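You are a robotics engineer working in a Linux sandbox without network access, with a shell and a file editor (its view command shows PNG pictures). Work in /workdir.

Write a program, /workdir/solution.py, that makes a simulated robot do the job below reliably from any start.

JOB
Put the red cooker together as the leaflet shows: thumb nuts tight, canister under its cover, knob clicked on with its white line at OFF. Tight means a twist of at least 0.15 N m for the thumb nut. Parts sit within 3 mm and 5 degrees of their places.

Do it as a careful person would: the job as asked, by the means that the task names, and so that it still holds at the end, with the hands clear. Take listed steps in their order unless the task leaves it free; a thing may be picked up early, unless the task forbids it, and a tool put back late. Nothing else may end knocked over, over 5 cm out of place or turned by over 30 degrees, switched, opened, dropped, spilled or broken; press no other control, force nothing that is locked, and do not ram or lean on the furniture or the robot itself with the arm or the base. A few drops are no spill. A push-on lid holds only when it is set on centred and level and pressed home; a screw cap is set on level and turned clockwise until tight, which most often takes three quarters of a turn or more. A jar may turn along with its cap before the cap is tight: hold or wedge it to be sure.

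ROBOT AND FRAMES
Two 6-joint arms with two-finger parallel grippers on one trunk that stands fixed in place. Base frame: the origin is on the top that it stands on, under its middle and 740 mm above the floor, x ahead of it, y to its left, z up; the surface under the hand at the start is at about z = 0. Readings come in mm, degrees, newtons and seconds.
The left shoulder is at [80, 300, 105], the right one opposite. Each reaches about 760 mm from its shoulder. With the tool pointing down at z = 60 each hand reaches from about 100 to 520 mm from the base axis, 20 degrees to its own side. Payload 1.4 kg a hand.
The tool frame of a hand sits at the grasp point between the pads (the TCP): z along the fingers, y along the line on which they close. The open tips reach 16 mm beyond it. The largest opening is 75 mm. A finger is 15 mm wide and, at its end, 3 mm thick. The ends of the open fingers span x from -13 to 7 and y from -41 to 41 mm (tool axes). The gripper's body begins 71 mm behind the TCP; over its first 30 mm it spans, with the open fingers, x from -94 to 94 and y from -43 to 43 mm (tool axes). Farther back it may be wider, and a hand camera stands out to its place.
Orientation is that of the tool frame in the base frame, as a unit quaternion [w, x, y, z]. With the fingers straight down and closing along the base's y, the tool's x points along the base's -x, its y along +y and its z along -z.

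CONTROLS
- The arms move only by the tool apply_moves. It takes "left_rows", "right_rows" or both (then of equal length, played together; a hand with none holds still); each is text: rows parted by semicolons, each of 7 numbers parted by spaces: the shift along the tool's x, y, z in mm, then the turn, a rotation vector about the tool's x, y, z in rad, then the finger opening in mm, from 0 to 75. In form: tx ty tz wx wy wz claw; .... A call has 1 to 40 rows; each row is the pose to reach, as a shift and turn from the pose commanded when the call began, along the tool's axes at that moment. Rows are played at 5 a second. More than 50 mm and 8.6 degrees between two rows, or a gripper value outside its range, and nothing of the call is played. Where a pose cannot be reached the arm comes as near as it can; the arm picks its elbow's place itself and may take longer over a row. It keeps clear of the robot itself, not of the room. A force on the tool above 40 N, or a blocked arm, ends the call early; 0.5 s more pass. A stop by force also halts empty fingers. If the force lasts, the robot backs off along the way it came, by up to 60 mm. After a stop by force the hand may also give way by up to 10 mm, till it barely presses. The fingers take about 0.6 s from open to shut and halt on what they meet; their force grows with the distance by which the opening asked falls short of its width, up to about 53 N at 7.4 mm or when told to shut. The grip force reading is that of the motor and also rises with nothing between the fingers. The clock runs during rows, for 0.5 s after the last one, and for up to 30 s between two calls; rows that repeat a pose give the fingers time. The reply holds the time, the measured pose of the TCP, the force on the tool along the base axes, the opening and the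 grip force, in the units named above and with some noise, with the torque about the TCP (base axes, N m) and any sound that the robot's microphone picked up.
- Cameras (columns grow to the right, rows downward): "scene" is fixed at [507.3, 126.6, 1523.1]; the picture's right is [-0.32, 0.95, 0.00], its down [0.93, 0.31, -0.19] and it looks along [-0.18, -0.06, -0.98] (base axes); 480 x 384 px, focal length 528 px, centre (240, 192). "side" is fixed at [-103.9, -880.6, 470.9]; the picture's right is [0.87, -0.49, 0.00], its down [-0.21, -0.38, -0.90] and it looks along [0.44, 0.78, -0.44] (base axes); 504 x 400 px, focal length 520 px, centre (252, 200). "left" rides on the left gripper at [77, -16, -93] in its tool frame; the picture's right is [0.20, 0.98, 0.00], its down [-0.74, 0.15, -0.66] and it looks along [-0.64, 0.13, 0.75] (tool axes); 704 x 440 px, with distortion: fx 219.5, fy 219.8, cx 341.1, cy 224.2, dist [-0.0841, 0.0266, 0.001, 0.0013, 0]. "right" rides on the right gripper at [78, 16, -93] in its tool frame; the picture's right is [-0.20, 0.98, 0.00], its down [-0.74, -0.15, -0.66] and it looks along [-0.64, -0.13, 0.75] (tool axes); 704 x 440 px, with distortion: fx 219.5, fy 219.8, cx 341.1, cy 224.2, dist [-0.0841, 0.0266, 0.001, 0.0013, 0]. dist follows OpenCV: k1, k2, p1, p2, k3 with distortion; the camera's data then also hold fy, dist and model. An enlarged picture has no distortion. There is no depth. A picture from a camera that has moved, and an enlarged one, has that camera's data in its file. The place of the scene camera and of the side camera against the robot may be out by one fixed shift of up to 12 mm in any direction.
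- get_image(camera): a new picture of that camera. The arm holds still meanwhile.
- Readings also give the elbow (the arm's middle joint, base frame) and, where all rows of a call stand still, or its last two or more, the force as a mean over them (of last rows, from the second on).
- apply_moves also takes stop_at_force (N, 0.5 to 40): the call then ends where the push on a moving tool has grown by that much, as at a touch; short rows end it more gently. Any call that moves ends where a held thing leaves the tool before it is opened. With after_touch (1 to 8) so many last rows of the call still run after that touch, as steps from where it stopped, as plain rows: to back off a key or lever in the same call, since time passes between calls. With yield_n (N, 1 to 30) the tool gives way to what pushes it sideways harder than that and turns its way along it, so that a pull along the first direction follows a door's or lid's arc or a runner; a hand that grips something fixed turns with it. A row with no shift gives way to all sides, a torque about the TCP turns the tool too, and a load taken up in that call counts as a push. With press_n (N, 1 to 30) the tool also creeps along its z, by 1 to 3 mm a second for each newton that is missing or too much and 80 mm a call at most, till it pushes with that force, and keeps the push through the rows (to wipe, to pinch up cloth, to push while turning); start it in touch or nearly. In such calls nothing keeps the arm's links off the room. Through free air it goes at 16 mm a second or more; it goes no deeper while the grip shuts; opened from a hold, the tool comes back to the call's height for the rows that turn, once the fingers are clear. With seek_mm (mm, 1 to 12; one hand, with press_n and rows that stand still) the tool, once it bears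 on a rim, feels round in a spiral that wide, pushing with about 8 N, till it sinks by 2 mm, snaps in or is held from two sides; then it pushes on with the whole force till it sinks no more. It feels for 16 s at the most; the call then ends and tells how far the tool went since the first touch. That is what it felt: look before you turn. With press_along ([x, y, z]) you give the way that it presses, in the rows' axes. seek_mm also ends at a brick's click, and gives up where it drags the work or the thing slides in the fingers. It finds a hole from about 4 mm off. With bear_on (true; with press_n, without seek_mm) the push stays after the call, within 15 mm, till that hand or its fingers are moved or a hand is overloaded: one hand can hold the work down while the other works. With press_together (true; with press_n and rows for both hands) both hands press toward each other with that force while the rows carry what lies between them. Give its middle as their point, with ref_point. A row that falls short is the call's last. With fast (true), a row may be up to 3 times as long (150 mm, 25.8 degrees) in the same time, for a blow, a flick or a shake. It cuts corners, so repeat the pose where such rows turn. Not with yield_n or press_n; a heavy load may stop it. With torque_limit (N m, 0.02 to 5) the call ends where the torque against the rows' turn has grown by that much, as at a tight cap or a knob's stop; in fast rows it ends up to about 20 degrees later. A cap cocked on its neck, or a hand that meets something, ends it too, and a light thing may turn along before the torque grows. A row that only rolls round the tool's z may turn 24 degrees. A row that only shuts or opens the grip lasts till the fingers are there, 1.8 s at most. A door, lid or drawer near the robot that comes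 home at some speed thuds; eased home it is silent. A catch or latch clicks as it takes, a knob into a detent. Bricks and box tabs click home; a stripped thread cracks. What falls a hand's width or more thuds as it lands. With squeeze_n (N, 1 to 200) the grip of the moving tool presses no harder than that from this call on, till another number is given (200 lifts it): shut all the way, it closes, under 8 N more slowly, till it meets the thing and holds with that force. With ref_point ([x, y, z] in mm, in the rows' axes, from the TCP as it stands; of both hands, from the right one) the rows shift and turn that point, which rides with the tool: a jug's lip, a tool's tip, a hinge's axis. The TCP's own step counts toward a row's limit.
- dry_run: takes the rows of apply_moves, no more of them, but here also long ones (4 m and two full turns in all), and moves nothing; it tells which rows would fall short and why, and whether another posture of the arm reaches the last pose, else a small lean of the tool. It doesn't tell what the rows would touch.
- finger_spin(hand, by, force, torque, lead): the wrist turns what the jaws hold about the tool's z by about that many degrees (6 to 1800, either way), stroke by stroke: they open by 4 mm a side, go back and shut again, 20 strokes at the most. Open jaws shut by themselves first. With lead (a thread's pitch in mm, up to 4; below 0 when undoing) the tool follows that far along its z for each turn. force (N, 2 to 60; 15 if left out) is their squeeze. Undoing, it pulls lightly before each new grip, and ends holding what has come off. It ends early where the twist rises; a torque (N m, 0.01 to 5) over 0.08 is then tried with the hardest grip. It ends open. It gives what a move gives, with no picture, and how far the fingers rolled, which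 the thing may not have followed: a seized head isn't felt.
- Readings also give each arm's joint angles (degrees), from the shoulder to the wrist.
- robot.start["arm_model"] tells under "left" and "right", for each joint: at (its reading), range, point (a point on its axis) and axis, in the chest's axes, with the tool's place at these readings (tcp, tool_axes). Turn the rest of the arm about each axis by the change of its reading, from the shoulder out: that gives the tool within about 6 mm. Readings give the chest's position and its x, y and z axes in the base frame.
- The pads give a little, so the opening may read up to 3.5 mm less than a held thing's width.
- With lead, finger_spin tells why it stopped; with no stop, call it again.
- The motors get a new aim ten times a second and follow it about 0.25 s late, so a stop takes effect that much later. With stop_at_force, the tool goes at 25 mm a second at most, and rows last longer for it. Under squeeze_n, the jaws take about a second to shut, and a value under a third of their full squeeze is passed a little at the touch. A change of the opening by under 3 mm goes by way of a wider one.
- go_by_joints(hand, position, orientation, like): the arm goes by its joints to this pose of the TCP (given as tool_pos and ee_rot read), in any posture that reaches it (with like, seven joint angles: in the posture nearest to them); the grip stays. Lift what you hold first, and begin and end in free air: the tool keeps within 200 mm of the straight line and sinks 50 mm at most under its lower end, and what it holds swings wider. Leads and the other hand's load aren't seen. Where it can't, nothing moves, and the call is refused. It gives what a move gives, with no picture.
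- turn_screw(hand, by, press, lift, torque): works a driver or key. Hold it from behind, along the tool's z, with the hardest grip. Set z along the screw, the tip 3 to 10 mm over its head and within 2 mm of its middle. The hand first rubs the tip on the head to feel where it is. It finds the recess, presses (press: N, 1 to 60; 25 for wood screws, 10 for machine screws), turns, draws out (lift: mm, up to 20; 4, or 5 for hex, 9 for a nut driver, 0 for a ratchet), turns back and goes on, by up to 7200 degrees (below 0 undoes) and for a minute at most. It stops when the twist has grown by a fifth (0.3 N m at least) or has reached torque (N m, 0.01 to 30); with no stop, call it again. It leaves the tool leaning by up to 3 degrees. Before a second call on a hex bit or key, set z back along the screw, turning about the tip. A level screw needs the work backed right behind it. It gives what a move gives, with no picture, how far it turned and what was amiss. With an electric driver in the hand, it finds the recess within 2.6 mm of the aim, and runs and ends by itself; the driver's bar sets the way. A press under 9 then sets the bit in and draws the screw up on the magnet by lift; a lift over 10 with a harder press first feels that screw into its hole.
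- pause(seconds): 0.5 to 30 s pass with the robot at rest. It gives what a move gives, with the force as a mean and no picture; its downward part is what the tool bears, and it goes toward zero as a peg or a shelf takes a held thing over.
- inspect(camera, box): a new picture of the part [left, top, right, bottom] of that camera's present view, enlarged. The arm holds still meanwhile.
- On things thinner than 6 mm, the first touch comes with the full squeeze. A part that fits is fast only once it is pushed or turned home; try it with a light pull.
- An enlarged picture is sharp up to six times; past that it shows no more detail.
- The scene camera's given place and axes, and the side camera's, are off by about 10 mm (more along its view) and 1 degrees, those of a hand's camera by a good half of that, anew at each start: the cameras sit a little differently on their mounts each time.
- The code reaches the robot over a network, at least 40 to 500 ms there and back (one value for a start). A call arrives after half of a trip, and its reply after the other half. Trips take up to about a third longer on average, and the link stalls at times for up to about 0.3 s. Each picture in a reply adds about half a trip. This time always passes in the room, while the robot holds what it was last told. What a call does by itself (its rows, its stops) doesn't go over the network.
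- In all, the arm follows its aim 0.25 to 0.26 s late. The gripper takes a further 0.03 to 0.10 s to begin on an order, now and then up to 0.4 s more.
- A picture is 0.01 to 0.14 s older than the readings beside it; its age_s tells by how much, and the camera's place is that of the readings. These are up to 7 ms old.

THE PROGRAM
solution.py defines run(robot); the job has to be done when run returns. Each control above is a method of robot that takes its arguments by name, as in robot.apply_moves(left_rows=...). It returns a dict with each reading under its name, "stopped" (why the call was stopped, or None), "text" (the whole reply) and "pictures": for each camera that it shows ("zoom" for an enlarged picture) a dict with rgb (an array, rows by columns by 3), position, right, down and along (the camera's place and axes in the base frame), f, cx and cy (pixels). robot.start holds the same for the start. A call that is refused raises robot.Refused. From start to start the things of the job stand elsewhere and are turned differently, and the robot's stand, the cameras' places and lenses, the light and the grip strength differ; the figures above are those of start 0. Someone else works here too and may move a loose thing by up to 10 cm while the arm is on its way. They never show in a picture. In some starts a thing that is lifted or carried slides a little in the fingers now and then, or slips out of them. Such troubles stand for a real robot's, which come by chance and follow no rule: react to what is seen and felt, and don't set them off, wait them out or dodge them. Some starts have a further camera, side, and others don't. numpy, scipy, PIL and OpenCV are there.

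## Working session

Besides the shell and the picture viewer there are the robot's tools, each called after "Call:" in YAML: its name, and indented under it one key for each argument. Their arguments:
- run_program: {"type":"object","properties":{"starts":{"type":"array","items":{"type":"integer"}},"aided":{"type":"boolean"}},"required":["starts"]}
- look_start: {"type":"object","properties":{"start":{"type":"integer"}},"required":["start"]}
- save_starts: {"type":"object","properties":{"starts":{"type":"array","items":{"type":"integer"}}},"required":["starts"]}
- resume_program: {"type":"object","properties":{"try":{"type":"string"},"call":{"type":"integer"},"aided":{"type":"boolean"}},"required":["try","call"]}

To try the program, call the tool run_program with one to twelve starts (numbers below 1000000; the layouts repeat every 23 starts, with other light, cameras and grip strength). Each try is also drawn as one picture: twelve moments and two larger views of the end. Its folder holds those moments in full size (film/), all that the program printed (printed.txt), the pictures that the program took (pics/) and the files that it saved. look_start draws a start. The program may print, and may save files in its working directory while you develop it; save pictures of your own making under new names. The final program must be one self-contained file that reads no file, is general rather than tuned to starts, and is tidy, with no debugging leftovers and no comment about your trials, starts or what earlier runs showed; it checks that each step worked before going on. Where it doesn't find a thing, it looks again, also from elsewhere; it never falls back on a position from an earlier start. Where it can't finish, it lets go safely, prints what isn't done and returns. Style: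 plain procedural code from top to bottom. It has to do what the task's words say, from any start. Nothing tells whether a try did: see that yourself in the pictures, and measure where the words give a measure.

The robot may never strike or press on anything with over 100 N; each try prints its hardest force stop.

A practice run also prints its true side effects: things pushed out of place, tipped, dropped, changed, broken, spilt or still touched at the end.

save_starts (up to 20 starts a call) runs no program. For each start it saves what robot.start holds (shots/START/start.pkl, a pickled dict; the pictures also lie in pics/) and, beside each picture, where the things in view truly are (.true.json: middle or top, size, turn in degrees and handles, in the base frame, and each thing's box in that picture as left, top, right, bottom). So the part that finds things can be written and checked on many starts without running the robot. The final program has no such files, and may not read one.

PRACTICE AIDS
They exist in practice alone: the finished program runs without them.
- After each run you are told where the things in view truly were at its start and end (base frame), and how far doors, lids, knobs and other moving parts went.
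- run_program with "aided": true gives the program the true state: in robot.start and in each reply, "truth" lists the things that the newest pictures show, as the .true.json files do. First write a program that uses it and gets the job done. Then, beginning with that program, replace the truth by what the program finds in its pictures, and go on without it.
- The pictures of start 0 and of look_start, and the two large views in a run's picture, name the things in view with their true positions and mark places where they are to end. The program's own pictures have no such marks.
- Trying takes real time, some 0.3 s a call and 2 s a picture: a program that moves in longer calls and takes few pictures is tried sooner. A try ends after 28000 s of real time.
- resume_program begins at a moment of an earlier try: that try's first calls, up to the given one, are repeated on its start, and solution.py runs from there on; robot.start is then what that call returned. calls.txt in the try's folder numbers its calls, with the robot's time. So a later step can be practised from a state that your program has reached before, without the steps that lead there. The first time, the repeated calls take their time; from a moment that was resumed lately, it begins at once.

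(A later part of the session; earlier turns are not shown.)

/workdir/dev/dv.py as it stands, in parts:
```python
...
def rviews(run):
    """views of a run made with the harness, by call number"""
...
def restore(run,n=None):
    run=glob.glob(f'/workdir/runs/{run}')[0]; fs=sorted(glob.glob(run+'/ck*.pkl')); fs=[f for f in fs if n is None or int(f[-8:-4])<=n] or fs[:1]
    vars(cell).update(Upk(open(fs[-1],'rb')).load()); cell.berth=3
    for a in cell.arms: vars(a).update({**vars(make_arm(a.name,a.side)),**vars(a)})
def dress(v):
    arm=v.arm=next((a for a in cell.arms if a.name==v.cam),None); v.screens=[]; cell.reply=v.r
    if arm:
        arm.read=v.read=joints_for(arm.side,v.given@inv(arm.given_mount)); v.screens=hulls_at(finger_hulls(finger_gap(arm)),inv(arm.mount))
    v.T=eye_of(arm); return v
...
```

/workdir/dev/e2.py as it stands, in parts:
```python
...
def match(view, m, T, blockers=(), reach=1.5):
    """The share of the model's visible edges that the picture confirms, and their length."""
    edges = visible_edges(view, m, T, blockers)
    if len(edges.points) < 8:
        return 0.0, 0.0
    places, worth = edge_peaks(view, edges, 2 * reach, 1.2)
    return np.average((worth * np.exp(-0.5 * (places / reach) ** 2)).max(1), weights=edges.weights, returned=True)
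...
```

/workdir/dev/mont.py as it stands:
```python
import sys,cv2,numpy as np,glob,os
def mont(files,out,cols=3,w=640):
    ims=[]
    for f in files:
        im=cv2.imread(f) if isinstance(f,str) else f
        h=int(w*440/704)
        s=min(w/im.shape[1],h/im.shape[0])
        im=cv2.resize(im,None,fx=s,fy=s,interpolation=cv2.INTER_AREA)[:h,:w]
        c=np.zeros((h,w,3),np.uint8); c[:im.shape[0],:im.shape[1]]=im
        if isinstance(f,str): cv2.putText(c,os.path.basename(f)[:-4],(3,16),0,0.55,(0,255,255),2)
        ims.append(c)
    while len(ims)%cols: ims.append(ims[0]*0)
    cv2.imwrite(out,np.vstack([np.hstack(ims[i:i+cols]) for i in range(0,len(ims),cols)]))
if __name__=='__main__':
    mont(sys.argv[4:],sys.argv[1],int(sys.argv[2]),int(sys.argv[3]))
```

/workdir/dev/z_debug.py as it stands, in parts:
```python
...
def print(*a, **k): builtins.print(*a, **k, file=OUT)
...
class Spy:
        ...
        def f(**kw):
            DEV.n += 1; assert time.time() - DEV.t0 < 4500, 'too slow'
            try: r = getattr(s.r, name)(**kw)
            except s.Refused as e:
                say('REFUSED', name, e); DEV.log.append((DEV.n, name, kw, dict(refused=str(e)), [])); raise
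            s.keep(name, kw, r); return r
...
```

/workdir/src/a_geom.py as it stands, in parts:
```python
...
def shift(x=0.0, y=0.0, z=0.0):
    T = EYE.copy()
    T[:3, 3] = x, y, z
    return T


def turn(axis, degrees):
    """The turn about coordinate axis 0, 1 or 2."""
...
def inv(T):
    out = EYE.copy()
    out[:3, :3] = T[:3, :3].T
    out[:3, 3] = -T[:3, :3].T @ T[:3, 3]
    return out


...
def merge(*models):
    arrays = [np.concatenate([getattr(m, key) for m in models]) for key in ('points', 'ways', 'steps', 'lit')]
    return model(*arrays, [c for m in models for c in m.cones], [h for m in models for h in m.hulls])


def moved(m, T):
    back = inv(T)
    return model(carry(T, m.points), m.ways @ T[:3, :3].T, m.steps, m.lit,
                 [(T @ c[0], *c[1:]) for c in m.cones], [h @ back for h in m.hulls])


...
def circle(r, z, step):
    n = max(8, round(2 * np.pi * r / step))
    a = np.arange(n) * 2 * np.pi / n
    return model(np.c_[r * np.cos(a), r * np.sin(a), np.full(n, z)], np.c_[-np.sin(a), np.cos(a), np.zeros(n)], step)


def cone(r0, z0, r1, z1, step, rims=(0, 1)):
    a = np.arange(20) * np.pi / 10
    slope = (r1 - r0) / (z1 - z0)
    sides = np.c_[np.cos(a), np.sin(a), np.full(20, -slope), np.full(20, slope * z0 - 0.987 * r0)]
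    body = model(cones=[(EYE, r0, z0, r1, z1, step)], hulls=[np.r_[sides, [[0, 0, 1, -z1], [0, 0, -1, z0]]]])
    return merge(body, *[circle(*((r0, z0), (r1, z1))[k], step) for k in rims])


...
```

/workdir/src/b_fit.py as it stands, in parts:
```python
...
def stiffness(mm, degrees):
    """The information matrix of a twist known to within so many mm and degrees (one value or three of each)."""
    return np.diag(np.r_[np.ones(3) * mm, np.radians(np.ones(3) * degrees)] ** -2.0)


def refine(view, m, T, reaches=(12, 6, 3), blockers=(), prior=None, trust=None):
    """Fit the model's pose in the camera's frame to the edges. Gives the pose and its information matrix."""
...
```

```bash
cd /workdir && cat dev/z_debug.py dev/ed.py dev/dv.py; cat dev/p11.py dev/p9.py dev/p10.py dev/ov2.py dev/rg.sh dev/story.py
```

```text
# ================= dev harness
import pickle, os, io, time, json, traceback, glob
np.set_printoptions(precision=2, suppress=True, linewidth=200)
KN = {'red cooker': COOKER, 'drip pan': PAN, 'thumb nut': NUT, 'burner base': BASE, 'flame ring': RING, 'burner cap': CAP, 'pot prong': PRONG,
      'control knob': KNOB, 'blue gas canister': CANISTER, 'canister cover': COVER}
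KINDS_ = {k.name: k for k in KN.values()}
DEV = Record(log=[], n=0, truth=[], t0=time.time(), ck={}, overlay=True, quiet=False)
def tpose(t):
    k = KN[t['name']]; x, y, z = t['centre']
    if k is COOKER: return shift(x, y) @ turn(2, t['yaw']) @ shift(-46.3)
    return shift(x, y, z) @ turn(2, t['yaw']) @ shift(*-k.middle)
class Pk(pickle.Pickler):
    def persistent_id(self, o):
        if isinstance(o, Record) and hasattr(o, 'paint') and KINDS_.get(o.name) is o: return o.name
        if isinstance(o, Spy): return 'robot'
class Upk(pickle.Unpickler):
    def persistent_load(self, i): return KINDS_.get(i)
import builtins
OUT = io.StringIO()
def print(*a, **k): builtins.print(*a, **k, file=OUT)
def say(*a): print('[%d]' % DEV.n, *a)
class Spy:
    def __init__(s, r): s.r = r; s.start = r.start; s.Refused = r.Refused; s.keep('start', {}, r.start)
    def keep(s, name, kw, r):
        d = {k: v for k, v in r.items() if k != 'pictures'}
        d['pictures'] = {c: {k: v for k, v in p.items() if k != 'rgb'} for c, p in r.get('pictures', {}).items()}
        if r.get('truth'):
            DEV.truth = r['truth']
        DEV.log.append((DEV.n, name, kw, d, [(a.aim.copy(), a.sag.copy()) for a in getattr(cell, 'arms', [])]))
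        if name != 'start':
            odd = [l for l in r.get('text', '').split('\n') if l and not l.startswith(('time_s', 'left_', 'right_', 'chest', 'left joints', 'right joints', 'stops so far'))]
            if (odd or r.get('stopped')) and name != 'inspect': say('!!', name, r.get('stopped'), ' / '.join(odd)[:300])
    def __getattr__(s, name):
        def f(**kw):
            DEV.n += 1; assert time.time() - DEV.t0 < 4500, 'too slow'
            try: r = getattr(s.r, name)(**kw)
            except s.Refused as e:
                say('REFUSED', name, e); DEV.log.append((DEV.n, name, kw, dict(refused=str(e)), [])); raise
            s.keep(name, kw, r); return r
        return f
def tw(T): return to_twist(T) * [1, 1, 1, 57.3, 57.3, 57.3]
_sight = sight
def sight(view, m, guesses, reach, trust, behind=(), keep=5):
    fit = _sight(view, m, guesses, reach, trust, behind, keep)
    who = traceback.extract_stack()[-2].name
    if not DEV.quiet: say('  %s %.2f d' % (who, fit.score), fit.T[:3, 3] - guesses[0][:3, 3], 'a', tw(inv(guesses[0]) @ fit.T)[3:], 'sd', np.sqrt(np.diag(np.linalg.inv(fit.firmness + trust)))[:3])
    DEV.log.append((DEV.n, 'fit', who, dict(score=fit.score, seen=fit.seen, px=visible_edges(view, m, fit.seen, blockers_in(view, behind)).pixels.astype(np.float32)), []))
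    return fit
def traced(name):
    f = globals()[name]
    def g(*a, **k):
        if name == 'plan_step':
            b = io.BytesIO(); Pk(b).dump(vars(cell)); open('ck%04d.pkl' % DEV.n, 'wb').write(b.getvalue())
        r = f(*a, **k)
        if name == 'plan_step' and r.cost < 1e9:
            say('PLAN %s %s cost %.1f' % (a[0].name, r.arm.name, r.cost), 'from', r.start[:3, 3], 'tilt %.0f' % tilt_of(r.start), 'to', r.end[:3, 3], 'seated', r.seated, 'lean %.0f' % np.degrees(np.arcsin(-r.grip[2, 0])), 'w', r.width, 't=%.0f cpu=%.0f' % (time.time() - DEV.t0, time.process_time()))
        if name == 'adjust': say('adjust', cell.cooker.T[:2, 3], '%.1f' % yaw_of(cell.cooker.T), *[np.r_[x.offsets, x.drift].round(1) for x in cell.arms], tw(inv(cell.given_scene) @ cell.scene))
        if name == 'set_gap' and not DEV.quiet: say('  gap', a[1], '->', finger_gap(a[0]), cell.reply[a[0].name + '_grasp_force'])
        if name == 'sink': say('  sink left %.1f' % r, cell.reply[a[0].name + '_force'], (tool(a[0]) - a[1])[:2, 3])
        if name == 'swoop': say('  swoop', tw(inv(a[1]) @ tool(a[0])))
        if name == 'off_seat' and r[0] < 25: say('  off_seat', r, tw(inv(cell.cooker.T @ a[2]) @ a[1]), [(t['centre'], t['yaw'], t['tilt']) for t in DEV.truth if KN.get(t['name']) is a[0] and norm(t['centre'] - a[1][:3, 3]) < 40])
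        if name == 'stroke_range': say('  strokes', r)
        if name == 'twist_on' and DEV.ck.get('tw') != DEV.n: DEV.ck['tw'] = DEV.n; print('%.2f' % r, end=' ')
        if name in ('insert', 'set_down'):
            say('TRUE', [(t['centre'], t['yaw'], t['tilt'], {k: v for k, v in t.items() if k not in ('name', 'centre', 'yaw', 'tilt', 'size', 'foot_top_z')}) for t in DEV.truth if KN.get(t['name']) is a[0].thing.kind or t['name'] == 'red cooker'])
        return r
    globals()[name] = g
for _n in ('plan_step', 'adjust', 'set_gap', 'insert', 'set_down', 'sink', 'swoop', 'off_seat', 'stroke_range', 'twist_on'): traced(_n)
_search = search
def search(arm, kinds, on_cooker=False):
    n = len(cell.things); _search(arm, kinds, on_cooker)
    def err(th):
        ts = [t for t in DEV.truth if KN.get(t['name']) is th.kind]
        if not ts: return '?'
        t = min(ts, key=lambda t: norm(t['centre'] - middle_of(th)))
        return '%.0f' % norm(t['centre'] - middle_of(th)) + ('/y%.0f' % wrap(yaw_of(th.T) - t['yaw'], th.kind.period) if th.kind.period > ROUND else '') + ('/t%.0f:%.0f' % (tilt_of(th.T), t['tilt']) if max(t['tilt'], tilt_of(th.T)) > 4 else '')
    say('SEARCH', arm and arm.name, ' '.join(t.kind.name.split()[-1] + ' ' + err(t) for t in cell.things[n:]), '| missing', [k.name for k in kinds if missing(k)])
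class Setback(Exception):
    def __init__(s, text): say('SETBACK', text); super().__init__(text); DEV.ck['sb'] = DEV.ck.get('sb', 0) + 1; assert DEV.ck['sb'] < 8, 'too many setbacks'
_run = run
def run(robot):
    try:
        if RESUME:
            DEV.n = RESUME[1]
            vars(cell).update(Upk(open('/workdir/runs/%s/ck%04d.pkl' % tuple(RESUME), 'rb')).load()); cell.robot = Spy(robot)
            cell.berth = 3
            for a in cell.arms: vars(a).update({**vars(make_arm(a.name, a.side)), **vars(a)})
            globals().update(wake=lambda r: None, get_ready=lambda: None)
            if 'experiment' in globals(): return experiment()
        _run(Spy(robot))
    except Exception:
        print(traceback.format_exc())
    finally:
        say('END t=%.0f cpu=%.0f' % (time.time() - DEV.t0, time.process_time()))
        open('dev.txt', 'w').write(OUT.getvalue())
        pickle.dump(DEV.log, open('log.pkl', 'wb'))
import glob
def _p(p): return glob.glob('/workdir/src/'+p+'_*.py')[0] if len(p)==1 else p
def sub(p,a,b):
    p=_p(p); s=open(p).read(); assert a in s,(p,a); open(p,'w').write(s.replace(a,b))
def between(p,a,b,new):
    p=_p(p); s=open(p).read(); i=s.index(a); j=s.index(b,i) if b else len(s); open(p,'w').write(s[:i]+new+s[j:])
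def func(new):
    """replace the top-level function that new begins with"""
    import re
    name=re.match(r'def (\w+)',new.lstrip()).group(1)
    for p in glob.glob('/workdir/src/*.py'):
        s=open(p).read(); m=re.search(r'^def '+name+r'\(.*?(?=\n\n\n\S|\n*\Z)',s,re.S|re.M)
        if m: open(p,'w').write(s[:m.start()]+new.strip()+s[m.end():]); return
    raise KeyError(name)
def drop(name):
    import re
    for p in glob.glob('/workdir/src/*.py'):
        s=open(p).read(); m=re.search(r'^def '+name+r'\(.*?(\n\n\n(?=\S)|\Z)',s,re.S|re.M)
        if m: open(p,'w').write((s[:m.start()]+s[m.end():]).rstrip()+'\n'); return
    raise KeyError(name)
import pickle,glob,sys,os
os.environ.setdefault('OPENBLAS_NUM_THREADS','1')
for _f in sorted(glob.glob('/workdir/src/[a-y]_*.py')): exec(compile(open(_f).read(),_f,'exec'))
from mont import mont
np.set_printoptions(precision=2,suppress=True,linewidth=200)
def draw(view,m,T,blockers=(),im=None,col=(0,255,0),s=2):
    if im is None: im=cv2.resize((255*(view.rgb[...,::-1]/255.)**0.7).astype(np.uint8),None,fx=s,fy=s,interpolation=cv2.INTER_CUBIC)
    e=visible_edges(view,m,T,blockers)
    for p in e.pixels: cv2.circle(im,tuple(np.round(((p+.5)*s-.5)*4).astype(int).tolist()),5,col,-1,cv2.LINE_AA,2)
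    return im
def load(run): return pickle.load(open(f'/workdir/runs/{run}/log.pkl','rb'))
def truth_pose(L,name,k=0):
    t=[t for t in L[0][2]['truth'] if t['name']==name][k]
    return shift(*t['centre'][:2],t['centre'][2]-t['size'][2]/2 if name!='red cooker' else 0)@turn(2,t['yaw'])
def zooms(L):
    out=[];last=None
    for i,(n,k,r) in enumerate(L):
        if 'left_tool_pos' in r: last=r
        if n=='inspect':
            v=make_view(r['pictures']['zoom']); v.cam=k['camera']; v.r=last; v.i=i; v.box=k['box']; out.append(v)
    return out
def toolpose(r,h):
    q=r[h+'_ee_rot']; T=shift(*r[h+'_tool_pos']); T[:3,:3]=Rotation.from_quat([*q[1:],q[0]]).as_matrix(); return T
def ortho(view,T,x0,x1,y0,y1,z,s=4,grid=10):
    X,Y=np.meshgrid(np.arange(x0,x1,1/s),np.arange(y1,y0,-1/s))
    px=project(view,carry(T,np.stack([X,Y,X*0+z],-1))).astype(np.float32)
    im=cv2.remap((255*(view.rgb[...,::-1]/255.)**0.7).astype(np.uint8),px,None,cv2.INTER_CUBIC); o=im.copy()
    for x in range(int(np.ceil(x0/grid))*grid,int(x1),grid):
        u=int((x-x0)*s); cv2.line(o,(u,0),(u,9999),(255,255,0),1)
    for y in range(int(np.ceil(y0/grid))*grid,int(y1),grid):
        v=int((y1-y)*s); cv2.line(o,(0,v),(9999,v),(255,255,0),1)
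    im=cv2.addWeighted(im,.75,o,.25,0)
    for x in range(int(np.ceil(x0/grid/2))*grid*2,int(x1),grid*2): cv2.putText(im,str(x),(int((x-x0)*s)-8,12),0,.4,(0,255,255),1)
    for y in range(int(np.ceil(y0/grid/2))*grid*2,int(y1),grid*2): cv2.putText(im,str(y),(0,int((y1-y)*s)+4),0,.4,(0,255,255),1)
    return im

def rviews(run):
    """views of a run made with the harness, by call number"""
    run=glob.glob(f'/workdir/runs/{run}')[0]; L=pickle.load(open(run+'/log.pkl','rb'))
    Z=sorted(glob.glob(run+'/pics/*zoom.png'),key=lambda s:int(s.split('/')[-1].split('_')[0])); C=[e[0] for e in L if e[1]=='inspect' and 'refused' not in e[3]]; Z=dict(zip(C,Z[-len(C):]))
    out={}; last=None
    for e in L:
        if 'left_tool_pos' in e[3]: last=e[3]
        if e[1]=='inspect' and e[0] in Z:
            v=make_view(dict(e[3]['pictures']['zoom'],rgb=cv2.imread(Z[e[0]])[...,::-1])); v.cam=e[2]['camera']; v.r=last; v.state=e[4]; v.n=e[0]; v.given=v.T; v.who=[x[2] for x in L if x[0]==e[0] and x[1]=='fit']; out[e[0]]=v
    return L,out
class Upk(pickle.Unpickler):
    def persistent_load(self,i): return next((k for k in globals().values() if isinstance(k,Record) and getattr(k,'name',0)==i and hasattr(k,'paint')),None)
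def restore(run,n=None):
    run=glob.glob(f'/workdir/runs/{run}')[0]; fs=sorted(glob.glob(run+'/ck*.pkl')); fs=[f for f in fs if n is None or int(f[-8:-4])<=n] or fs[:1]
    vars(cell).update(Upk(open(fs[-1],'rb')).load()); cell.berth=3
    for a in cell.arms: vars(a).update({**vars(make_arm(a.name,a.side)),**vars(a)})
def dress(v):
    arm=v.arm=next((a for a in cell.arms if a.name==v.cam),None); v.screens=[]; cell.reply=v.r
    if arm:
        arm.read=v.read=joints_for(arm.side,v.given@inv(arm.given_mount)); v.screens=hulls_at(finger_hulls(finger_gap(arm)),inv(arm.mount))
    v.T=eye_of(arm); return v
def tw(T): return to_twist(T)*[1,1,1,57.3,57.3,57.3]

def mosaic(run):
    """the 25 scene tiles of a run as one view (cached)"""
    run=os.path.basename(glob.glob(f'/workdir/runs/{run}')[0]); f=f'/workdir/tmp/mos_{run}.pkl'
    if os.path.exists(f): return pickle.load(open(f,'rb'))
    L=pickle.load(open(f'/workdir/runs/{run}/log.pkl','rb')); lens=L[0][3]['pictures']['scene']
    Z=sorted(glob.glob(f'/workdir/runs/{run}/pics/*zoom.png'),key=lambda s:int(s.split('/')[-1].split('_')[0]))
    im=np.zeros((1843,2304,3),np.uint8)
    I=[e for e in L if e[1]=='inspect']; k0=[e[2]['box'] for e in I].index([0,0,100,80])
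    for z,e in list(zip(Z,I))[k0:k0+25]:
        p=e[3]['pictures']['zoom']; s=4.8*lens['f']/p['f']
        M=np.array([[s,0,lens['cx']*4.8-.5-s*(p['cx']-.5)],[0,s,lens['cy']*4.8-.5-s*(p['cy']-.5)]])
        cv2.warpAffine(cv2.imread(z)[...,::-1].copy(),M,(2304,1843),im,cv2.INTER_NEAREST,cv2.BORDER_TRANSPARENT)
    out=dict(lens,rgb=im,f=4.8*lens['f'],cx=4.8*lens['cx'],cy=4.8*lens['cy']),L[0][3],[e[3] for e in L if e[0]<I[k0][0] and 'left_tool_pos' in e[3]][-1]
    pickle.dump(out,open(f,'wb')); return out
from dv import *
C=[[0,-210,1],[193,-210,265],[193,210,265],[0,210,1]]
CARD=merge(*[line(a,b,6) for a,b in zip(C,C[1:]+C[:1])])
ims=[]
for run in sorted(glob.glob('/workdir/runs/026_*'))+sorted(glob.glob('/workdir/runs/020_*'))[:0]:
    run=os.path.basename(run); L,V=rviews(run); restore(run,0)
    v=[v for v in V.values() if v.cam=='scene' and v.n>40 and v.f<900][0]; dress(v)
    y=middle_of(cell.cooker)[1]
    fit=sight(v,CARD,[shift(530,y)],70,stiffness((50,50,1),0.2))
    print(run,int(run.split('t')[-1])%23,v.n,v.size,'%.2f %.0f'%(fit.score,fit.length),fit.T[:3,3]+[96.5,0,0],'cooker y %.0f'%y,'old foot',cell.foot,'%.0f'%cell.middle)
    ims.append(cv2.resize(draw(v,CARD,fit.seen,s=1),(500,400)))
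cv2.imwrite('/workdir/tmp/a.png',np.vstack([np.hstack(ims[k:k+4]) for k in (0,4,8)]))
from dv import *
import time
def show(run,n,kind):
    restore(run,n)
    for cell.berth in 3,-1,-5:
        t=time.time(); p=plan_step(kind,dict((k.name,s) for k,s in STEPS)[kind.name])
        print(run,cell.berth,p.cost,'%.0fs'%(time.time()-t),p.cost<1e9 and (p.arm.name,p.width,p.seated,joints_at(p.arm,p.start@p.grip),np.degrees(np.arcsin(-p.grip[2,0])).round(),p.end[:3,3],angle_of(p.tipped).round(),room(p.arm,joints_at(p.arm,p.start@p.grip),hand_balls(p.arm.side,p.width+20),obstacles([p.thing]),True)))
        if p.cost<1e9: break
if __name__=='__main__':
    show('023_start37',407,RING); show('023_start37',421,RING); show('023_start32',205,NUT)
from dv import *
def why(run,n,kind,T=None,armk=0,every=1):
    restore(run,n); th=loose(kind)[0]
    if kind is NUT: th=max(loose(kind),key=lambda t:t.T[0,3])
    if T is not None: th.T=T
    print(run,th.T[:3,3],'foot',cell.foot,'mid',cell.middle)
    arm=cell.arms[armk]; print(arm.offsets,arm.drift)
    packed = obstacles(without=[th], extra=hulls_at(kind.shape, th.T) * (kind is not RING) + [ground_under(kind, th.T)])
    H=np.split(packed[0],packed[1][1:])
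    for g,w,lean in list(zip(kind.grips,kind.widths,LEANS))[::every]:
        P=th.T@kind.spins@g; s=strain(arm,P,lift_of(kind,th.T))
        if not np.isfinite(s).any():
            q=joints_at(arm,P); k=leeway(q).min(1).argmax(); print(lean,'joints',q[k]); continue
        out=[]
        for k in np.flatnonzero(np.isfinite(s)):
            q=joints_at(arm,P[k]); hand=hand_balls(arm.side,wide_gap(kind,th.T,w))
            foot,fore,balls=body_at(arm,q,hand); rf,_,rh=arm_balls(arm.side,q,arm.open_hand)
            cl=[clearance(np.r_[foot[-2:],fore,balls],bundle([h])) for h in H]
            out.append((min(room(arm,q,hand,packed,True)),s[k].round(1),q.round(),np.argmin(cl),np.round([min(cl),separation(foot,balls)+8,separation(rf,rh)+6,separation(GUARDED,rh)],1)))
        print(lean,*max(out,key=lambda o:o[0])[1:])
if __name__=='__main__':
    why('026_start53',644,CAP,shift(178.3,293,-2.5),0)
    why('026_start55',264,NUT,None,1)
import sys,pickle,cv2,glob,numpy as np
from mont import mont
# ov2.py cols width run:call.k ... (k-th fit of that call, p = plain)
ims=[]
for spec in sys.argv[3:]:
    run,calls=spec.split(':'); run=glob.glob(f'/workdir/runs/{run}')[0]
    L=pickle.load(open(run+'/log.pkl','rb'))
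    Z=sorted(glob.glob(run+'/pics/*zoom.png'),key=lambda s:int(s.split('/')[-1].split('_')[0])); C=[e[0] for e in L if e[1]=='inspect' and 'refused' not in e[3]]; Z=dict(zip(C,Z[-len(C):]))
    for n in calls.split(','):
        n,k=n.split('.'); n=int(n)
        im=cv2.resize((255*(cv2.imread(Z[n])/255.)**.7).astype(np.uint8),None,fx=2,fy=2,interpolation=cv2.INTER_CUBIC)
        fits=[e for e in L if e[0]==n and e[1]=='fit']; fits=[] if k=='p' else [fits[int(c)] for c in k]
        for e,c in zip(fits,((0,255,0),(255,0,255),(0,255,255))):
            for p in e[3]['px']: cv2.circle(im,tuple(np.round(((p+.5)*2-.5)*4).astype(int).tolist()),7,c,-1,cv2.LINE_AA,2)
        cv2.putText(im,'%s:%d '%(run.split('start')[-1],n)+' '.join('%s %.2f'%(e[2],e[3]['score']) for e in fits),(5,34),0,1.2,(0,255,255),3); ims.append(im)
mont(ims,'/workdir/tmp/a.png',int(sys.argv[1]),int(sys.argv[2]))
#!/bin/bash
# rg.sh run_start from to [pattern]
awk -v a=$2 -v b=$3 'match($0,/\[[0-9]+\] /){n=substr($0,RSTART+1,RLENGTH-3)+0} n>=a && n<=b' /workdir/runs/$1/dev.txt | grep -E "${4:-.}" | sed -E 's/ sd \[.*//; s/(\.[0-9])[0-9]([] ])/\1\2/2g; s/ +/ /g; s/\[ /[/g; s/ \]/]/g' | cut -c1-${W:-170}
import sys,re,glob
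# story.py run [starts]: one line per try: part:arm/width/lean(engage tries) and setbacks
for d in sorted(glob.glob(f'/workdir/runs/{sys.argv[1]}_start*'),key=lambda s:int(s.split('start')[-1])):
    s=d.split('start')[-1]
    if sys.argv[2:] and s not in sys.argv[2:]: continue
    out=[]; n=0
    for l in open(d+'/dev.txt'):
        m=re.search(r'\[(\d+)\] (.*)',l)
        if 'Error' in l or 'Not fitted' in l or 'Stopped' in l: out.append(l.strip())
        if not m: continue
        c,t=m.groups()
        if t.strip().startswith('swoop'): out[-1]+='.'
        p=re.match(r'PLAN \w+ (\w+) (\w)\w+ cost ([\d.]+).*seated (\w+) lean (\S+) w (\d+)',t)
        if p: out.append('%s@%s%s%s'%('~'*(p[4]=='False')+p[1][:4],c,p[2].upper(),p[6] if p[1] in ('prong','knob','cover') else '')+('(c%.0f)'%float(p[3]) if float(p[3])>4 else ''))
        if t.startswith(('SETBACK','REFUSED')): out.append('<<%s %s>>'%(c,t[8:]))
        if t.startswith('!!'): out.append('{%s %s}'%(c,re.sub(r'apply_moves|None|stopped in row.*?\): |\(the readings.*|; the commanded.*','',t[3:]).strip()[:70]))
        if t.startswith('END'): out.append('%s@%s'%(t,c))
    print(s+':',' '.join(out))
```

```bash
cd /workdir && cp -r src tmp/src026 && cd dev && cat p12.py p13.py p14.py tr.py | head -120; cd ..; W=220 dev/rg.sh 026_start47 758 900 | head -120
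```

```text
from dv import *
restore('026_start53',654); th=loose(CAP)[0]; print(th.T)
kind=CAP; goal=cell.cooker.T@STEPS[4][1][0]
picks = np.array([pick_costs(arm, th, th.T, kind.grips, kind.widths)[0] for arm in cell.arms]); print(dict(zip(LEANS,picks[0].round(1))))
print(dict(zip(LEANS,put_costs(cell.arms[0], th, goal, True, kind.grips, kind.widths)[0].round(1))))
S=free_spots(th,kind.rests[0]); print([T[:2,3].round().tolist() for T in S])
for T in S:
    p=plan_carry(th,th.T,T,False)
    if p.cost<1e9: print(T[:2,3],p.cost)
from dv import *
run=sys.argv[1]; L,V=rviews(run); ns=[int(a) for a in sys.argv[2].split(',')]
ims=[]
ref=None
for n in ns:
    restore(run,n); v=dress(V[n])
    if ref is None:
        f=[e for e in L if e[0]==n and e[1]=='fit'][0][3]; c=carry(f['seen'],PRONG.middle); ref=c[:2]/c[2]
    X,Y=np.meshgrid(np.linspace(-.3,.3,600)+ref[0],np.linspace(-.3,.25,550)+ref[1])
    im=cv2.remap((255*(v.rgb[...,::-1]/255.)**0.55).astype(np.uint8),project(v,np.stack([X,Y,X*0+1],-1)).astype(np.float32),None,cv2.INTER_CUBIC)
    im=np.clip((im.astype(int)-60)*2,0,255).astype(np.uint8)
    for y in range(0,550,50): im[y,::6]=(0,255,255)
    cv2.putText(im,str(n),(5,20),0,.7,(0,255,255),2); ims.append(im)
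mont(ims,'/workdir/tmp/a.png',3,600)
from dv import *
import re
data=[]
for run in sorted(glob.glob('/workdir/runs/026_*')):
    run=os.path.basename(run); txt=open(f'/workdir/runs/{run}/dev.txt').read().split('\n'); ns=[]; on=False
    for l in txt:
        if 'PLAN' in l: on='pot prong' in l and 'w 56' in l and float(re.search(r'from \[(.*?)\]',l).group(1).split()[2])<30
        if on and 'look_in_hand' in l: ns.append(int(re.match(r'\[(\d+)',l).group(1))); on=False
    if not ns: continue
    L,V=rviews(run)
    for n in ns:
        restore(run,n); v=dress(V[n]); f=[e for e in L if e[0]==n and e[1]=='fit'][1][3]; data.append((v,f['seen']))
    del L,V
print(len(data))
def shape(p):
    o=np.array([(p['xl'],2.1),(p['xl']+1.8,0.3),(25.9,0.3),(27.7,2.1),(27.7,p['zc']),(p['xc'],p['top']),(-27.7,p['top']),(-27.7,p['zt']),(p['xl'],p['zn'])])
    pieces=[solid([*piece,(p['xl'],p['top'])],-p['h'],p['h']) for piece in (o[:6],o[6:])]
    return moved(merge(cage(o,-p['h'],p['h'],1.2),*pieces),turn(0,90))
def sc(p):
    m=shape(p); out=[]
    for v,T in data:
        T2,_=refine(v,m,T,(5,3,2),v.screens,T,stiffness(3,3)); out.append(match(v,m,T2,v.screens)[0])
    return np.mean(out)
p=dict(xl=-3.7,zc=45.9,xc=21.9,top=51.7,zt=44.2,zn=31.2,h=2.95); best=sc(p); print(best)
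for step in (.6,.3,.15):
    for k in p:
        for s in (step,-step):
            while True:
                q=dict(p); q[k]=round(q[k]+s,2); r=sc(q)
                if r>best: best,p=r,q
                else: break
    print(best,p)
import re,glob,sys,numpy as np
for f in sorted(sum([glob.glob(f'/workdir/runs/{a}*/dev.txt') for a in sys.argv[1:]],[])):
    cur=None; out=[]
    def flush():
        if cur and len(out)>1: print(f.split('/')[-2][-2:],cur,' '.join(out)[:230])
    sunk=False
    for l in open(f):
        if 'PLAN' in l:
            flush(); out=[]; m=re.search(r'\[(\d+)\] PLAN \w+ (\w+) (\w).*lean (\S+) w (\S+)',l); cur='%s@%s%s l%s w%s'%(m[2],m[1],m[3],m[4],m[5]); sunk=False
        if 'swoop' in l: sunk=True
        if 'off_seat' in l and sunk:
            v=[float(x) for x in re.findall(r'\[(.*?)\]',l)[2].split()]; out.append('(%.1f %.1f)'%tuple(v[:2])); sunk=False
    flush()
[758] sits 0.63 d [-0.0 0.0 -0.7] a [-0.1 -0.3 0.0]
[758] sits 0.64 d [-0.0 -0.4 -1.1] a [-0.1 -1.7 0.1]
[758] off_seat [0.11 -0.6 0.3] [-0.0 -0.0 -0.7 -0.1 -0.3 0.0] [([303.0, 126.0, 86.0], -90.0, 0)]
[758] TRUE [([396.0, 238.0, 42.0], -90.0, 0, {}), ([303.0, 126.0, 86.0], -90.0, 0, {})]
[758] PLAN gas canister left cost 1.4 from [444.54 3.5 37.] tilt 0 to [425.5 125.5 41.] seated True lean 15 w 50 t=2095 cpu=255
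[760] look_at 0.55 d [-13.3 -0.2 -0.3] a [1.0 1.1 -0.2]
[760] look_at 0.55 d [-0.2 -0.1 0.3] a [0.7 0. 0.1]
[760] PLAN gas canister left cost 1.2 from [430.96 3.1 36.9] tilt 1 to [425.5 125.5 41.] seated True lean 10 w 50 t=2101 cpu=256
[762] look_at 0.51 d [11.9 -1.1 5.3] a [-0.6 -7.6 0.3]
[762] look_at 0.63 d [0.3 -0. -1.2] a [0.2 0. 0.0]
[762] PLAN gas canister left cost 1.4 from [443.24 1.9 41.0] tilt 0 to [425.5 125.5 41.] seated True lean 15 w 50 t=2106 cpu=258
[764] look_at 0.55 d [-12.7 -0.3 -4.4] a [0.8 14.6 -0.4]
[764] look_at 0.54 d [-0.2 -0.0 0.4] a [0.7 -0. 0.0]
[764] PLAN gas canister left cost 1.2 from [430.26 1.5 37.] tilt 1 to [425.5 125.5 41.] seated True lean 10 w 50 t=2111 cpu=259
[766] look_at 0.51 d [-1.3 0.1 0.1] a [0.3 3.0 -0.0]
[766] look_at 0.50 d [-0.1 -0.0 0.1] a [0.8 -0. 0.0]
[769] look_at 0.39 d [-0.2 0.2 0.6] a [0.4 0.9 -0.0]
[769] look_at 0.39 d [-0.4 -0.1 0.5] a [0.9 0. 0.0]
[772] sink left -1.2 [8.7, -5.8, 1.6] [0.17 -0.0]
[773] gap 0 -> 49.0 50.6
[775] look_in_hand 0.33 d [-0.1 0.3 0.9] a [-0.3 0. 0.3]
[775] look_in_hand 0.37 d [-2.7 0.1 1.7] a [-0.3 0. 0.2]
[775] look_in_hand 0.37 d [-2.7 0.1 1.7] a [-0.3 0. 0.2]
[777] look_at_cooker 0.71 d [1.9 2.6 1.7] a [-0.0 0.3 0.2]
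[778] look_in_hand 0.39 d [-0.0 -0.3 0.5] a [-0.0 -0. 0.3]
[778] look_in_hand 0.42 d [-0.3 -0.1 1.8] a [-1.1 0. 0.3]
[778] look_in_hand 0.42 d [-0.4 -0.1 1.8] a [-1.1 0.0 0.3]
[781] look_at_cooker 0.70 d [-0.1 -0.0 -0.5] a [0.1 0. 0.0]
[782] look_in_hand 0.39 d [-0.2 0.3 0.9] a [-0.4 0. -0.1]
[782] look_in_hand 0.42 d [-0.3 -0.1 1.7] a [-1.2 -0. 0.3]
[782] look_in_hand 0.42 d [-0.3 -0.1 1.8] a [-1.3 0.0 0.3]
[787] swoop [2.62 0.4 -2.3 -0. 0.5 0.1]
[795] sink left 8.2 [-0.4, -1.7, 13.1] [-5.77 0.7]
[796] look_at_cooker 0.56 d [1.3 0.2 -1.2] a [0.4 -0.1 0.]
[797] look_in_hand 0.16 d [-0.1 -0.1 -0.0] a [0.1 0. -0.7]
[797] look_in_hand 0.27 d [5.6 0.2 4.2] a [4.5 0. -0.5]
[797] look_in_hand 0.41 d [-0.0 -0.1 -0.6] a [11.7 -0.0 0.5]
[797] off_seat [7. 19.8 10.72] [-0.2 -7.0 6.2 10.7 0.4 0.5] [([433.0, 126.0, 50.0], -90.0, 12)]
[802] look_at_cooker 0.65 d [-0.7 -0.1 0.6] a [0.2 -0.0 -0.1]
[803] look_in_hand 0.45 d [-0.0 -0.0 -0.0] a [-0.1 0. -0.2]
[803] look_in_hand 0.45 d [-0.2 -0.0 0.1] a [-0.2 0. -0.2]
[803] look_in_hand 0.46 d [-2.3 -0.0 0.0] a [1. -0.0 -0.3]
[808] swoop [2.86 0.9 1.4 -0.1 0.9 -0.0]
[815] sink left 8.9 [3.4, -2.0, 10.8] [-5.29 0.7]
[816] look_at_cooker 0.52 d [1.6 0.9 -1.5] a [-0.0 0.1 0.2]
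[817] look_in_hand 0.14 d [-0.2 -0.0 -0.2] a [0.2 -0. 0.3]
[817] look_in_hand 0.23 d [-3.6 0.2 -1.7] a [-1.9 -0. 1.1]
[817] look_in_hand 0.38 d [-1.5 -0.0 -2.8] a [12.6 -0.1 0.0]
[817] SETBACK the gas canister does not lie in the fingers as it should
Setback: the gas canister does not lie in the fingers as it should.
[833] sink left 9.2 [6.4, -2.6, 10.6] [6.96 -1.6]
[834] gap 56 -> 56.0 0.0
[835] TRUE [([396.0, 238.0, 42.0], -90.0, 0, {}), ([449.0, 1.0, 37.0], -90.0, 5, {})]
[837] follow_cooker 0.56 d [-1.1 -1.4 -0.2] a [0.1 -0.8 -0.2]
[837] follow_cooker 0.56 d [-1.2 -1.4 -0.2] a [0.2 -0.8 19.7]
[838] SEARCH None | missing []
[839] SEARCH None | missing []
[839] PLAN gas canister left cost 2.7 from [435.41 -0.1 35.4] tilt 3 to [428.4 129.1 41.] seated True lean 15 w 50 t=2258 cpu=275
[841] look_at 0.38 d [7.7 3.7 0.6] a [-3.7 13.8 -0.3]
[841] look_at 0.37 d [0.1 0.0 -0.2] a [-0.7 -0. -0.0]
[841] SETBACK the gas canister is not where it was
Setback: the gas canister is not where it was.
[843] gap 72.8 -> 72.8 0.1
[846] follow_cooker 0.56 d [-0.9 -1.4 0.2] a [0.3 -0.6 -0.2]
[846] follow_cooker 0.56 d [-1. -1.4 0.2] a [0.4 -0.5 19.7]
[848] identify 0.67 d [-12.5 2.3 15.3] a [0.9 -0.9 -89.2]
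[848] SEARCH None canister 3/y1/t0:5 | missing []
[849] SEARCH None | missing []
[849] PLAN gas canister left cost 3.5 from [453.53 3.6 37.] tilt 0 to [428.4 129.1 41.] seated True lean 20 w 50 t=2287 cpu=285
[851] look_at 0.71 d [2.2 -0.9 1.0] a [0.9 -0.0 0.0]
[851] look_at 0.70 d [0.1 -0.0 0.0] a [0.7 -0. 0.0]
[855] look_at 0.65 d [-0.2 0.6 0.9] a [0.1 0. 0.1]
[855] look_at 0.64 d [0.3 0. -0.0] a [0.7 0. 0.0]
[858] sink left -1.2 [9.3, -6.4, 1.3] [-0.42 1.2]
[859] gap 0 -> 49.0 50.5
[861] look_in_hand 0.27 d [-0.7 -0.4 0.0] a [-0.2 -0. -0.1]
[861] look_in_hand 0.67 d [-1.6 0.2 4.0] a [0.2 0. -0.0]
[861] look_in_hand 0.67 d [-1.6 0.2 4.0] a [0.3 0.0 -0.0]
[863] look_at_cooker 0.74 d [5.8 -2.5 -2.1] a [0.0 0.4 -0.1]
[864] look_in_hand 0.72 d [-0. -0.5 0.1] a [0.0 0. -0.0]
[864] look_in_hand 0.72 d [-0.0 -0.5 0.1] a [0.0 0. -0.0]
[864] look_in_hand 0.72 d [-0.0 -0.5 0.1] a [0.0 0. -0.0]
[866] look_at_cooker 0.76 d [-0.1 -0.4 -0.3] a [-0. 0.1 -0.0]
[867] look_in_hand 0.73 d [-0.1 -0.0 0.0] a [-0.0 0. 0.0]
[867] look_in_hand 0.73 d [-0.1 -0.0 0.0] a [-0.0 0. 0.0]
[867] look_in_hand 0.73 d [-0.1 -0.0 0.0] a [-0.0 0. 0.0]
[869] swoop [0.57 0.1 -0.4 -0.1 0.0 -0.2]
[873] sink left 21.5 [1.2, -1.5, 12.8] [-3.59 1.6]
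[874] look_at_cooker 0.60 d [-1.2 2.1 1.7] a [0.0 0.0 0.1]
[875] look_in_hand 0.28 d [0.1 0.6 0.3] a [0.4 0. -0.8]
[875] look_in_hand 0.68 d [0.9 -0.2 -7.3] a [10.7 0.1 0.5]
[875] look_in_hand 0.81 d [0.6 -0.2 -7.4] a [11.0 -0.0 0.4]
[875] off_seat [1.82 23.9 10.7] [0.3 -1.8 10.4 10.7 0.2 0.5] [([429.0, 125.0, 51.0], -91.0, 12)]
[880] look_at_cooker 0.79 d [0.6 0.5 -1.5] a [-0. 0.2 0.1]
[881] look_in_hand 0.79 d [-0.1 0.0 0.1] a [-0.0 0. -0.0]
[881] look_in_hand 0.79 d [-0.1 0.0 0.1] a [-0.0 0. -0.]
[881] look_in_hand 0.79 d [-0.1 0.0 0.1] a [-0.0 -0.0 -0.0]
[884] swoop [0.02 -0.1 -1.2 0.2 -0.1 0.2]
[888] sink left 23.4 [3.3, -1.5, 11.8] [-3.72 1.0]
[889] look_at_cooker 0.63 d [-1.0 0.5 3.6] a [-0.1 -0.2 -0.1]
[890] look_in_hand 0.28 d [-0.0 0.9 -0.1] a [0.0 0. -0.8]
[890] look_in_hand 0.79 d [0.9 0.1 -7.4] a [10.8 -0. -0.0]
[890] look_in_hand 0.81 d [0.8 0.2 -7.5] a [11.2 -0.0 -0.1]
[890] off_seat [2.2 24.24 11.0] [-1.0 -2. 10.3 11.0 0.2 -0.3] [([431.0, 127.0, 51.0], -92.0, 13)]
[894] look_at_cooker 0.74 d [1.1 1.8 5.5] a [0.1 0.0 0.1]
[895] look_in_hand 0.82 d [-0.8 0.4 0.1] a [-0.1 0. -0.0]
[895] look_in_hand 0.82 d [-0.9 0.4 0.1] a [-0.2 0. -0.]
[895] look_in_hand 0.82 d [-0.9 0.4 0.1] a [-0.2 0.0 0.0]
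[899] !! apply_moves stopped in row 9 (left hand): the force on the tool passed its limit at 47 N (the readings are from after the stop); the commanded pose is now the measured one stopped in row 9 (left hand): the force
[899] SETBACK the left arm was held up
Setback: the left arm was held up.
```

```bash
cd /workdir/dev && python3 ov2.py 3 640 '026_start47:760.p,762.1,851.1,867.0,875.2,874.0'
```

```text
(no output)
```

View /workdir/tmp/a.png

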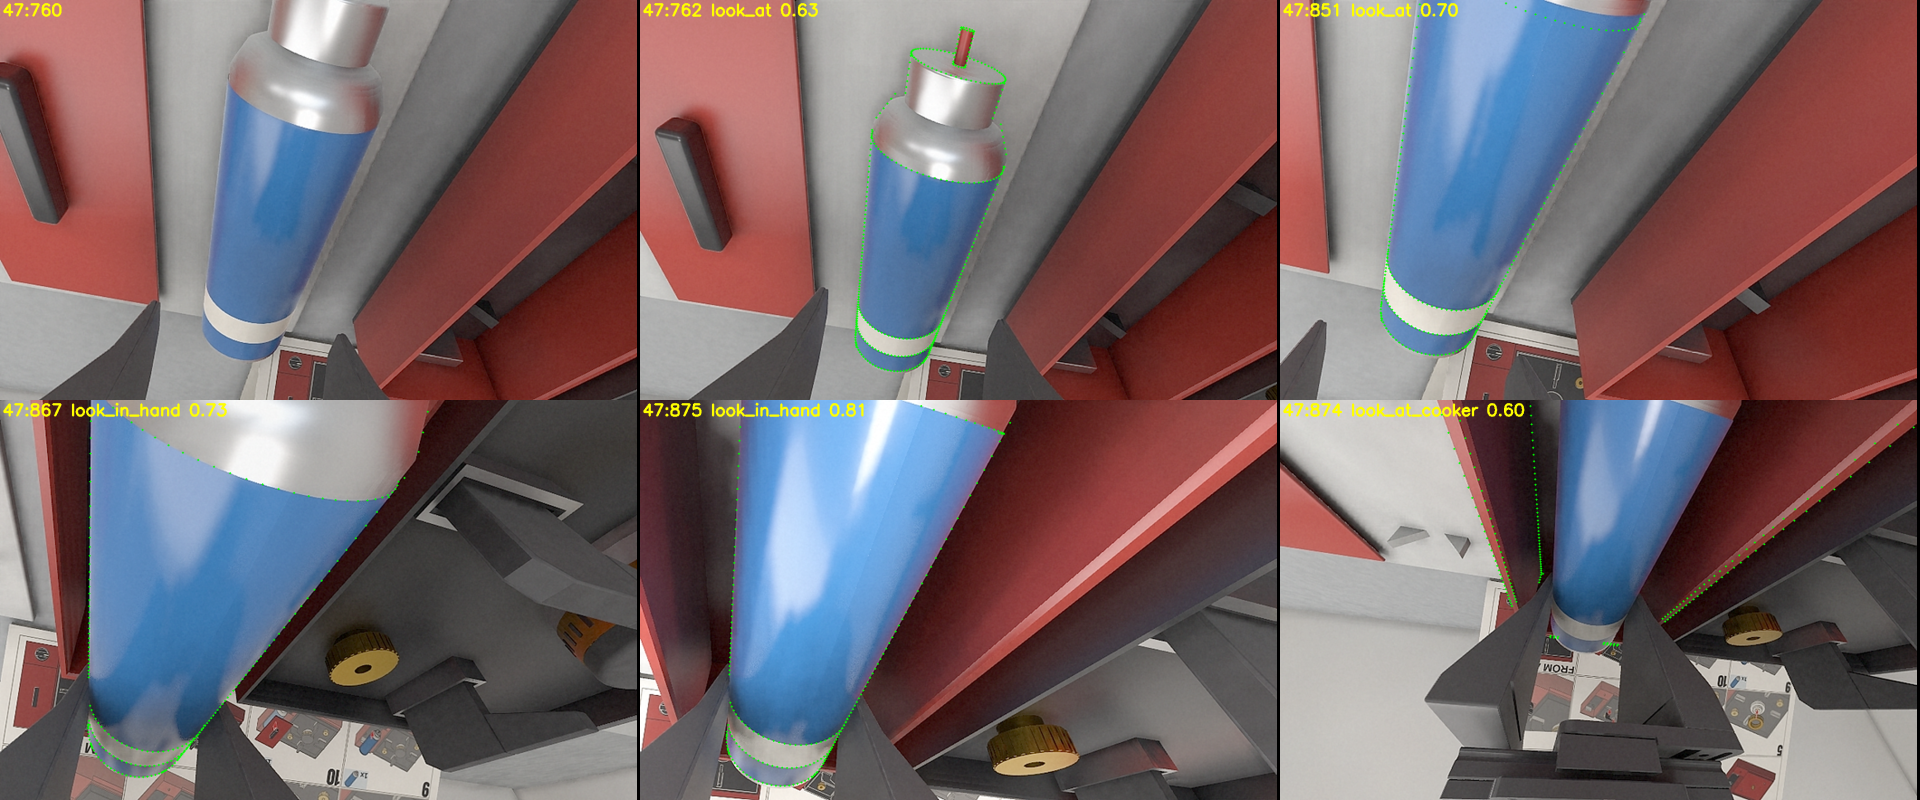

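```bash
cd /workdir/dev && cat > q1.py <<'E'
from dv import *
L,V=rviews('026_start47'); lens=L[0][3]['pictures']['left']; print({k:v for k,v in lens.items() if k in('f','cx','cy','dist')})
for n in 760,762,851,867,874,875:
    e=[e for e in L if e[0]==n and e[1]=='inspect'][0]; v=V[n]
    print(n,e[2]['box'],v.f,v.centre,v.size,'rays',(-v.centre)/v.f,(v.size-v.centre)/v.f)
E
python3 q1.py
```

```text
{'f': 219.5, 'cx': 341.1, 'cy': 224.2, 'dist': array([-0.08,  0.03,  0.  ,  0.  ,  0.  ])}
760 [187, 0, 585, 248] 362.5 [273.9 398.6] [704 442] rays [-0.76 -1.1 ] [1.19 0.12]
762 [164, 0, 580, 259] 347.0 [300.5 381.2] [704 442] rays [-0.87 -1.1 ] [1.16 0.18]
851 [260, 0, 633, 233] 388.5 [155.1 425.2] [704 442] rays [-0.4  -1.09] [1.41 0.04]
867 [240, 0, 704, 289] 315.1 [165.8 345.3] [704 442] rays [-0.53 -1.1 ] [1.71 0.31]
874 [0, 0, 704, 440] 207.1 [345.2 225.5] [704 442] rays [-1.67 -1.09] [1.73 1.05]
875 [240, 0, 704, 289] 315.1 [165.8 345.3] [704 442] rays [-0.53 -1.1 ] [1.71 0.31]
```

```bash
cd /workdir/dev && cat > q2.py <<'E'
from dv import *
import re
def circ(r,z,step,lit):
    m=circle(r,z,step); m.lit[:]=lit; return m
def shape(a,b):
    return moved(merge(cone(25, -45.7, 25, 70.4, 2,(1,)), cone(25, 70.4, 24, 77.5, 2, ()), circ(25,-45.7,2,-b), circ(25, 37.9, 2,a), circ(25, 54.4, 2,-a),
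                       cone(25, -48.5, 25, -45.7, 2, ()), cone(18.2, -58.5, 25, -48.5, 2, ()),
                       cone(15.2, -69.4, 15.2, -58.5, 1.5, (0,)), cone(2, -77.5, 2, -69.4, 1)), turn(0, -90))
S=[shape(0,0),shape(1,0),shape(1,1)]
for run in sorted(glob.glob('/workdir/runs/026_*')):
    run=os.path.basename(run); txt=open(f'/workdir/runs/{run}/dev.txt').read().split('\n'); ns={}; on=False
    for l in txt:
        if 'PLAN' in l: on='gas canister' in l
        m=re.match(r'\[(\d+)\] +(look_at|look_in_hand|sits) ',l)
        if on and m: ns.setdefault(m[2],int(m[1]))
    if not ns: continue
    L,V=rviews(run)
    for who,n in ns.items():
        restore(run,n); v=dress(V[n]); T=max([e[3] for e in L if e[0]==n and e[1]=='fit'],key=lambda f:f['score'])['seen']
        out=[]
        for m in S:
            r=[]
            for d in (-15,0,15):
                T2,_=refine(v,m,T@shift(y=d),(14,9,5,3,2),v.screens,None,stiffness(10,3)); r.append('%.2f/%+.0f'%(match(v,m,T2,v.screens)[0],(inv(T)@T2)[1,3]))
            out.append(' '.join(r))
        print(run[-2:],n,who[-7:].ljust(7),' | '.join(out))
    del L,V
E
python3 q2.py
```

```text
46 848 look_at 0.52/-13 0.59/+2 0.38/+17 | 0.43/-13 0.59/+2 0.32/+13 | 0.42/-13 0.58/+2 0.38/+11
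46 859 in_hand 0.41/-17 0.62/+0 0.29/+12 | 0.32/-14 0.62/+0 0.35/+12 | 0.32/-15 0.60/+0 0.37/+11
46 884 sits    0.44/-15 0.57/-0 0.38/+13 | 0.39/-15 0.56/+0 0.32/+11 | 0.39/-15 0.55/+0 0.32/+11
47 760 look_at 0.42/-17 0.55/+0 0.67/+15 | 0.38/-15 0.43/+0 0.67/+15 | 0.37/-15 0.43/+0 0.65/+15
47 775 in_hand 0.36/-16 0.37/-0 0.67/+17 | 0.34/-16 0.21/+1 0.66/+17 | 0.34/-15 0.20/+0 0.64/+17
47 979 sits    0.54/-15 0.72/+0 0.40/+15 | 0.45/-15 0.70/+0 0.30/+15 | 0.45/-15 0.68/-0 0.30/+15
48 819 look_at 0.39/-12 0.62/+0 0.36/+16 | 0.34/-10 0.62/+0 0.41/+11 | 0.33/-13 0.60/+0 0.40/+11
48 828 in_hand 0.39/-17 0.65/-0 0.37/+13 | 0.28/-14 0.65/-0 0.37/+11 | 0.28/-14 0.62/+0 0.36/+11
48 853 sits    0.40/-13 0.64/+0 0.41/+13 | 0.33/-13 0.62/+0 0.35/+10 | 0.33/-13 0.61/+0 0.35/+10
51 722 look_at 0.45/-13 0.65/-0 0.37/+10 | 0.42/-2 0.64/-0 0.37/+10 | 0.36/-5 0.62/+0 0.36/+10
51 731 in_hand 0.26/-15 0.57/-0 0.40/+5 | 0.23/-15 0.54/+0 0.37/+5 | 0.23/-15 0.51/+0 0.35/+5
51 811 sits    0.49/-15 0.71/-0 0.55/+16 | 0.39/-14 0.70/-0 0.38/+16 | 0.44/-16 0.66/-0 0.36/+16
54 658 look_at 0.50/-15 0.62/-0 0.36/+13 | 0.58/-0 0.61/-0 0.39/+12 | 0.59/+0 0.60/+0 0.54/+1
54 668 in_hand 0.16/-10 0.58/-0 0.24/+9 | 0.16/-10 0.58/-0 0.24/+9 | 0.15/-9 0.58/+1 0.20/+10
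54 716 sits    0.45/-13 0.68/+0 0.43/+14 | 0.41/-13 0.67/+0 0.34/+13 | 0.43/-16 0.63/+0 0.32/+13
58 1067 look_at 0.38/-14 0.60/+0 0.35/+16 | 0.31/-14 0.60/+0 0.39/+11 | 0.31/-14 0.58/+0 0.37/+11
58 1079 in_hand 0.35/-18 0.64/+0 0.27/+11 | 0.28/-15 0.64/+0 0.27/+9 | 0.28/-18 0.61/+0 0.27/+10
58 1100 sits    0.47/-16 0.60/+0 0.39/+13 | 0.39/-16 0.59/+0 0.33/+10 | 0.39/-16 0.58/-0 0.33/+10
60 786 look_at 0.41/-13 0.61/-0 0.36/+17 | 0.33/-13 0.61/+0 0.40/+11 | 0.32/-13 0.59/+0 0.38/+11
60 798 in_hand 0.31/-16 0.62/+0 0.33/+12 | 0.26/-12 0.62/+0 0.38/+11 | 0.26/-16 0.60/+0 0.37/+11
60 820 sits    0.38/-12 0.60/+0 0.39/+13 | 0.32/-12 0.59/+0 0.32/+10 | 0.32/-12 0.58/-0 0.32/+10
63 777 look_at 0.59/-14 0.72/-0 0.38/+15 | 0.48/-14 0.72/+0 0.36/+11 | 0.48/-14 0.70/+0 0.35/+11
63 787 in_hand 0.42/-20 0.66/-0 0.27/+14 | 0.40/-18 0.65/-0 0.28/+13 | 0.40/-19 0.63/+0 0.27/+13
63 808 sits    0.54/-15 0.74/-0 0.42/+15 | 0.48/-15 0.72/-0 0.31/+16 | 0.48/-15 0.69/-0 0.31/+16
65 953 look_at 0.38/-11 0.66/+0 0.41/+12 | 0.30/-11 0.66/+0 0.41/+12 | 0.28/-12 0.63/+0 0.39/+12
65 972 in_hand 0.31/-21 0.68/-0 0.37/+11 | 0.27/-19 0.67/-0 0.37/+11 | 0.27/-19 0.65/-0 0.37/+11
65 996 sits    0.43/-17 0.64/+0 0.42/+13 | 0.34/-17 0.62/+0 0.31/+14 | 0.34/-17 0.61/-0 0.31/+14
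67 837 look_at 0.50/-14 0.61/-0 0.33/+18 | 0.40/-14 0.61/-0 0.28/+13 | 0.40/-14 0.58/-0 0.26/+13
67 849 in_hand 0.31/-15 0.58/+0 0.35/+11 | 0.31/-15 0.58/+0 0.35/+11 | 0.32/-13 0.56/+0 0.34/+11
67 871 sits    0.43/-16 0.55/-0 0.33/+16 | 0.37/-16 0.54/-0 0.23/+14 | 0.37/-16 0.53/-0 0.23/+14
```

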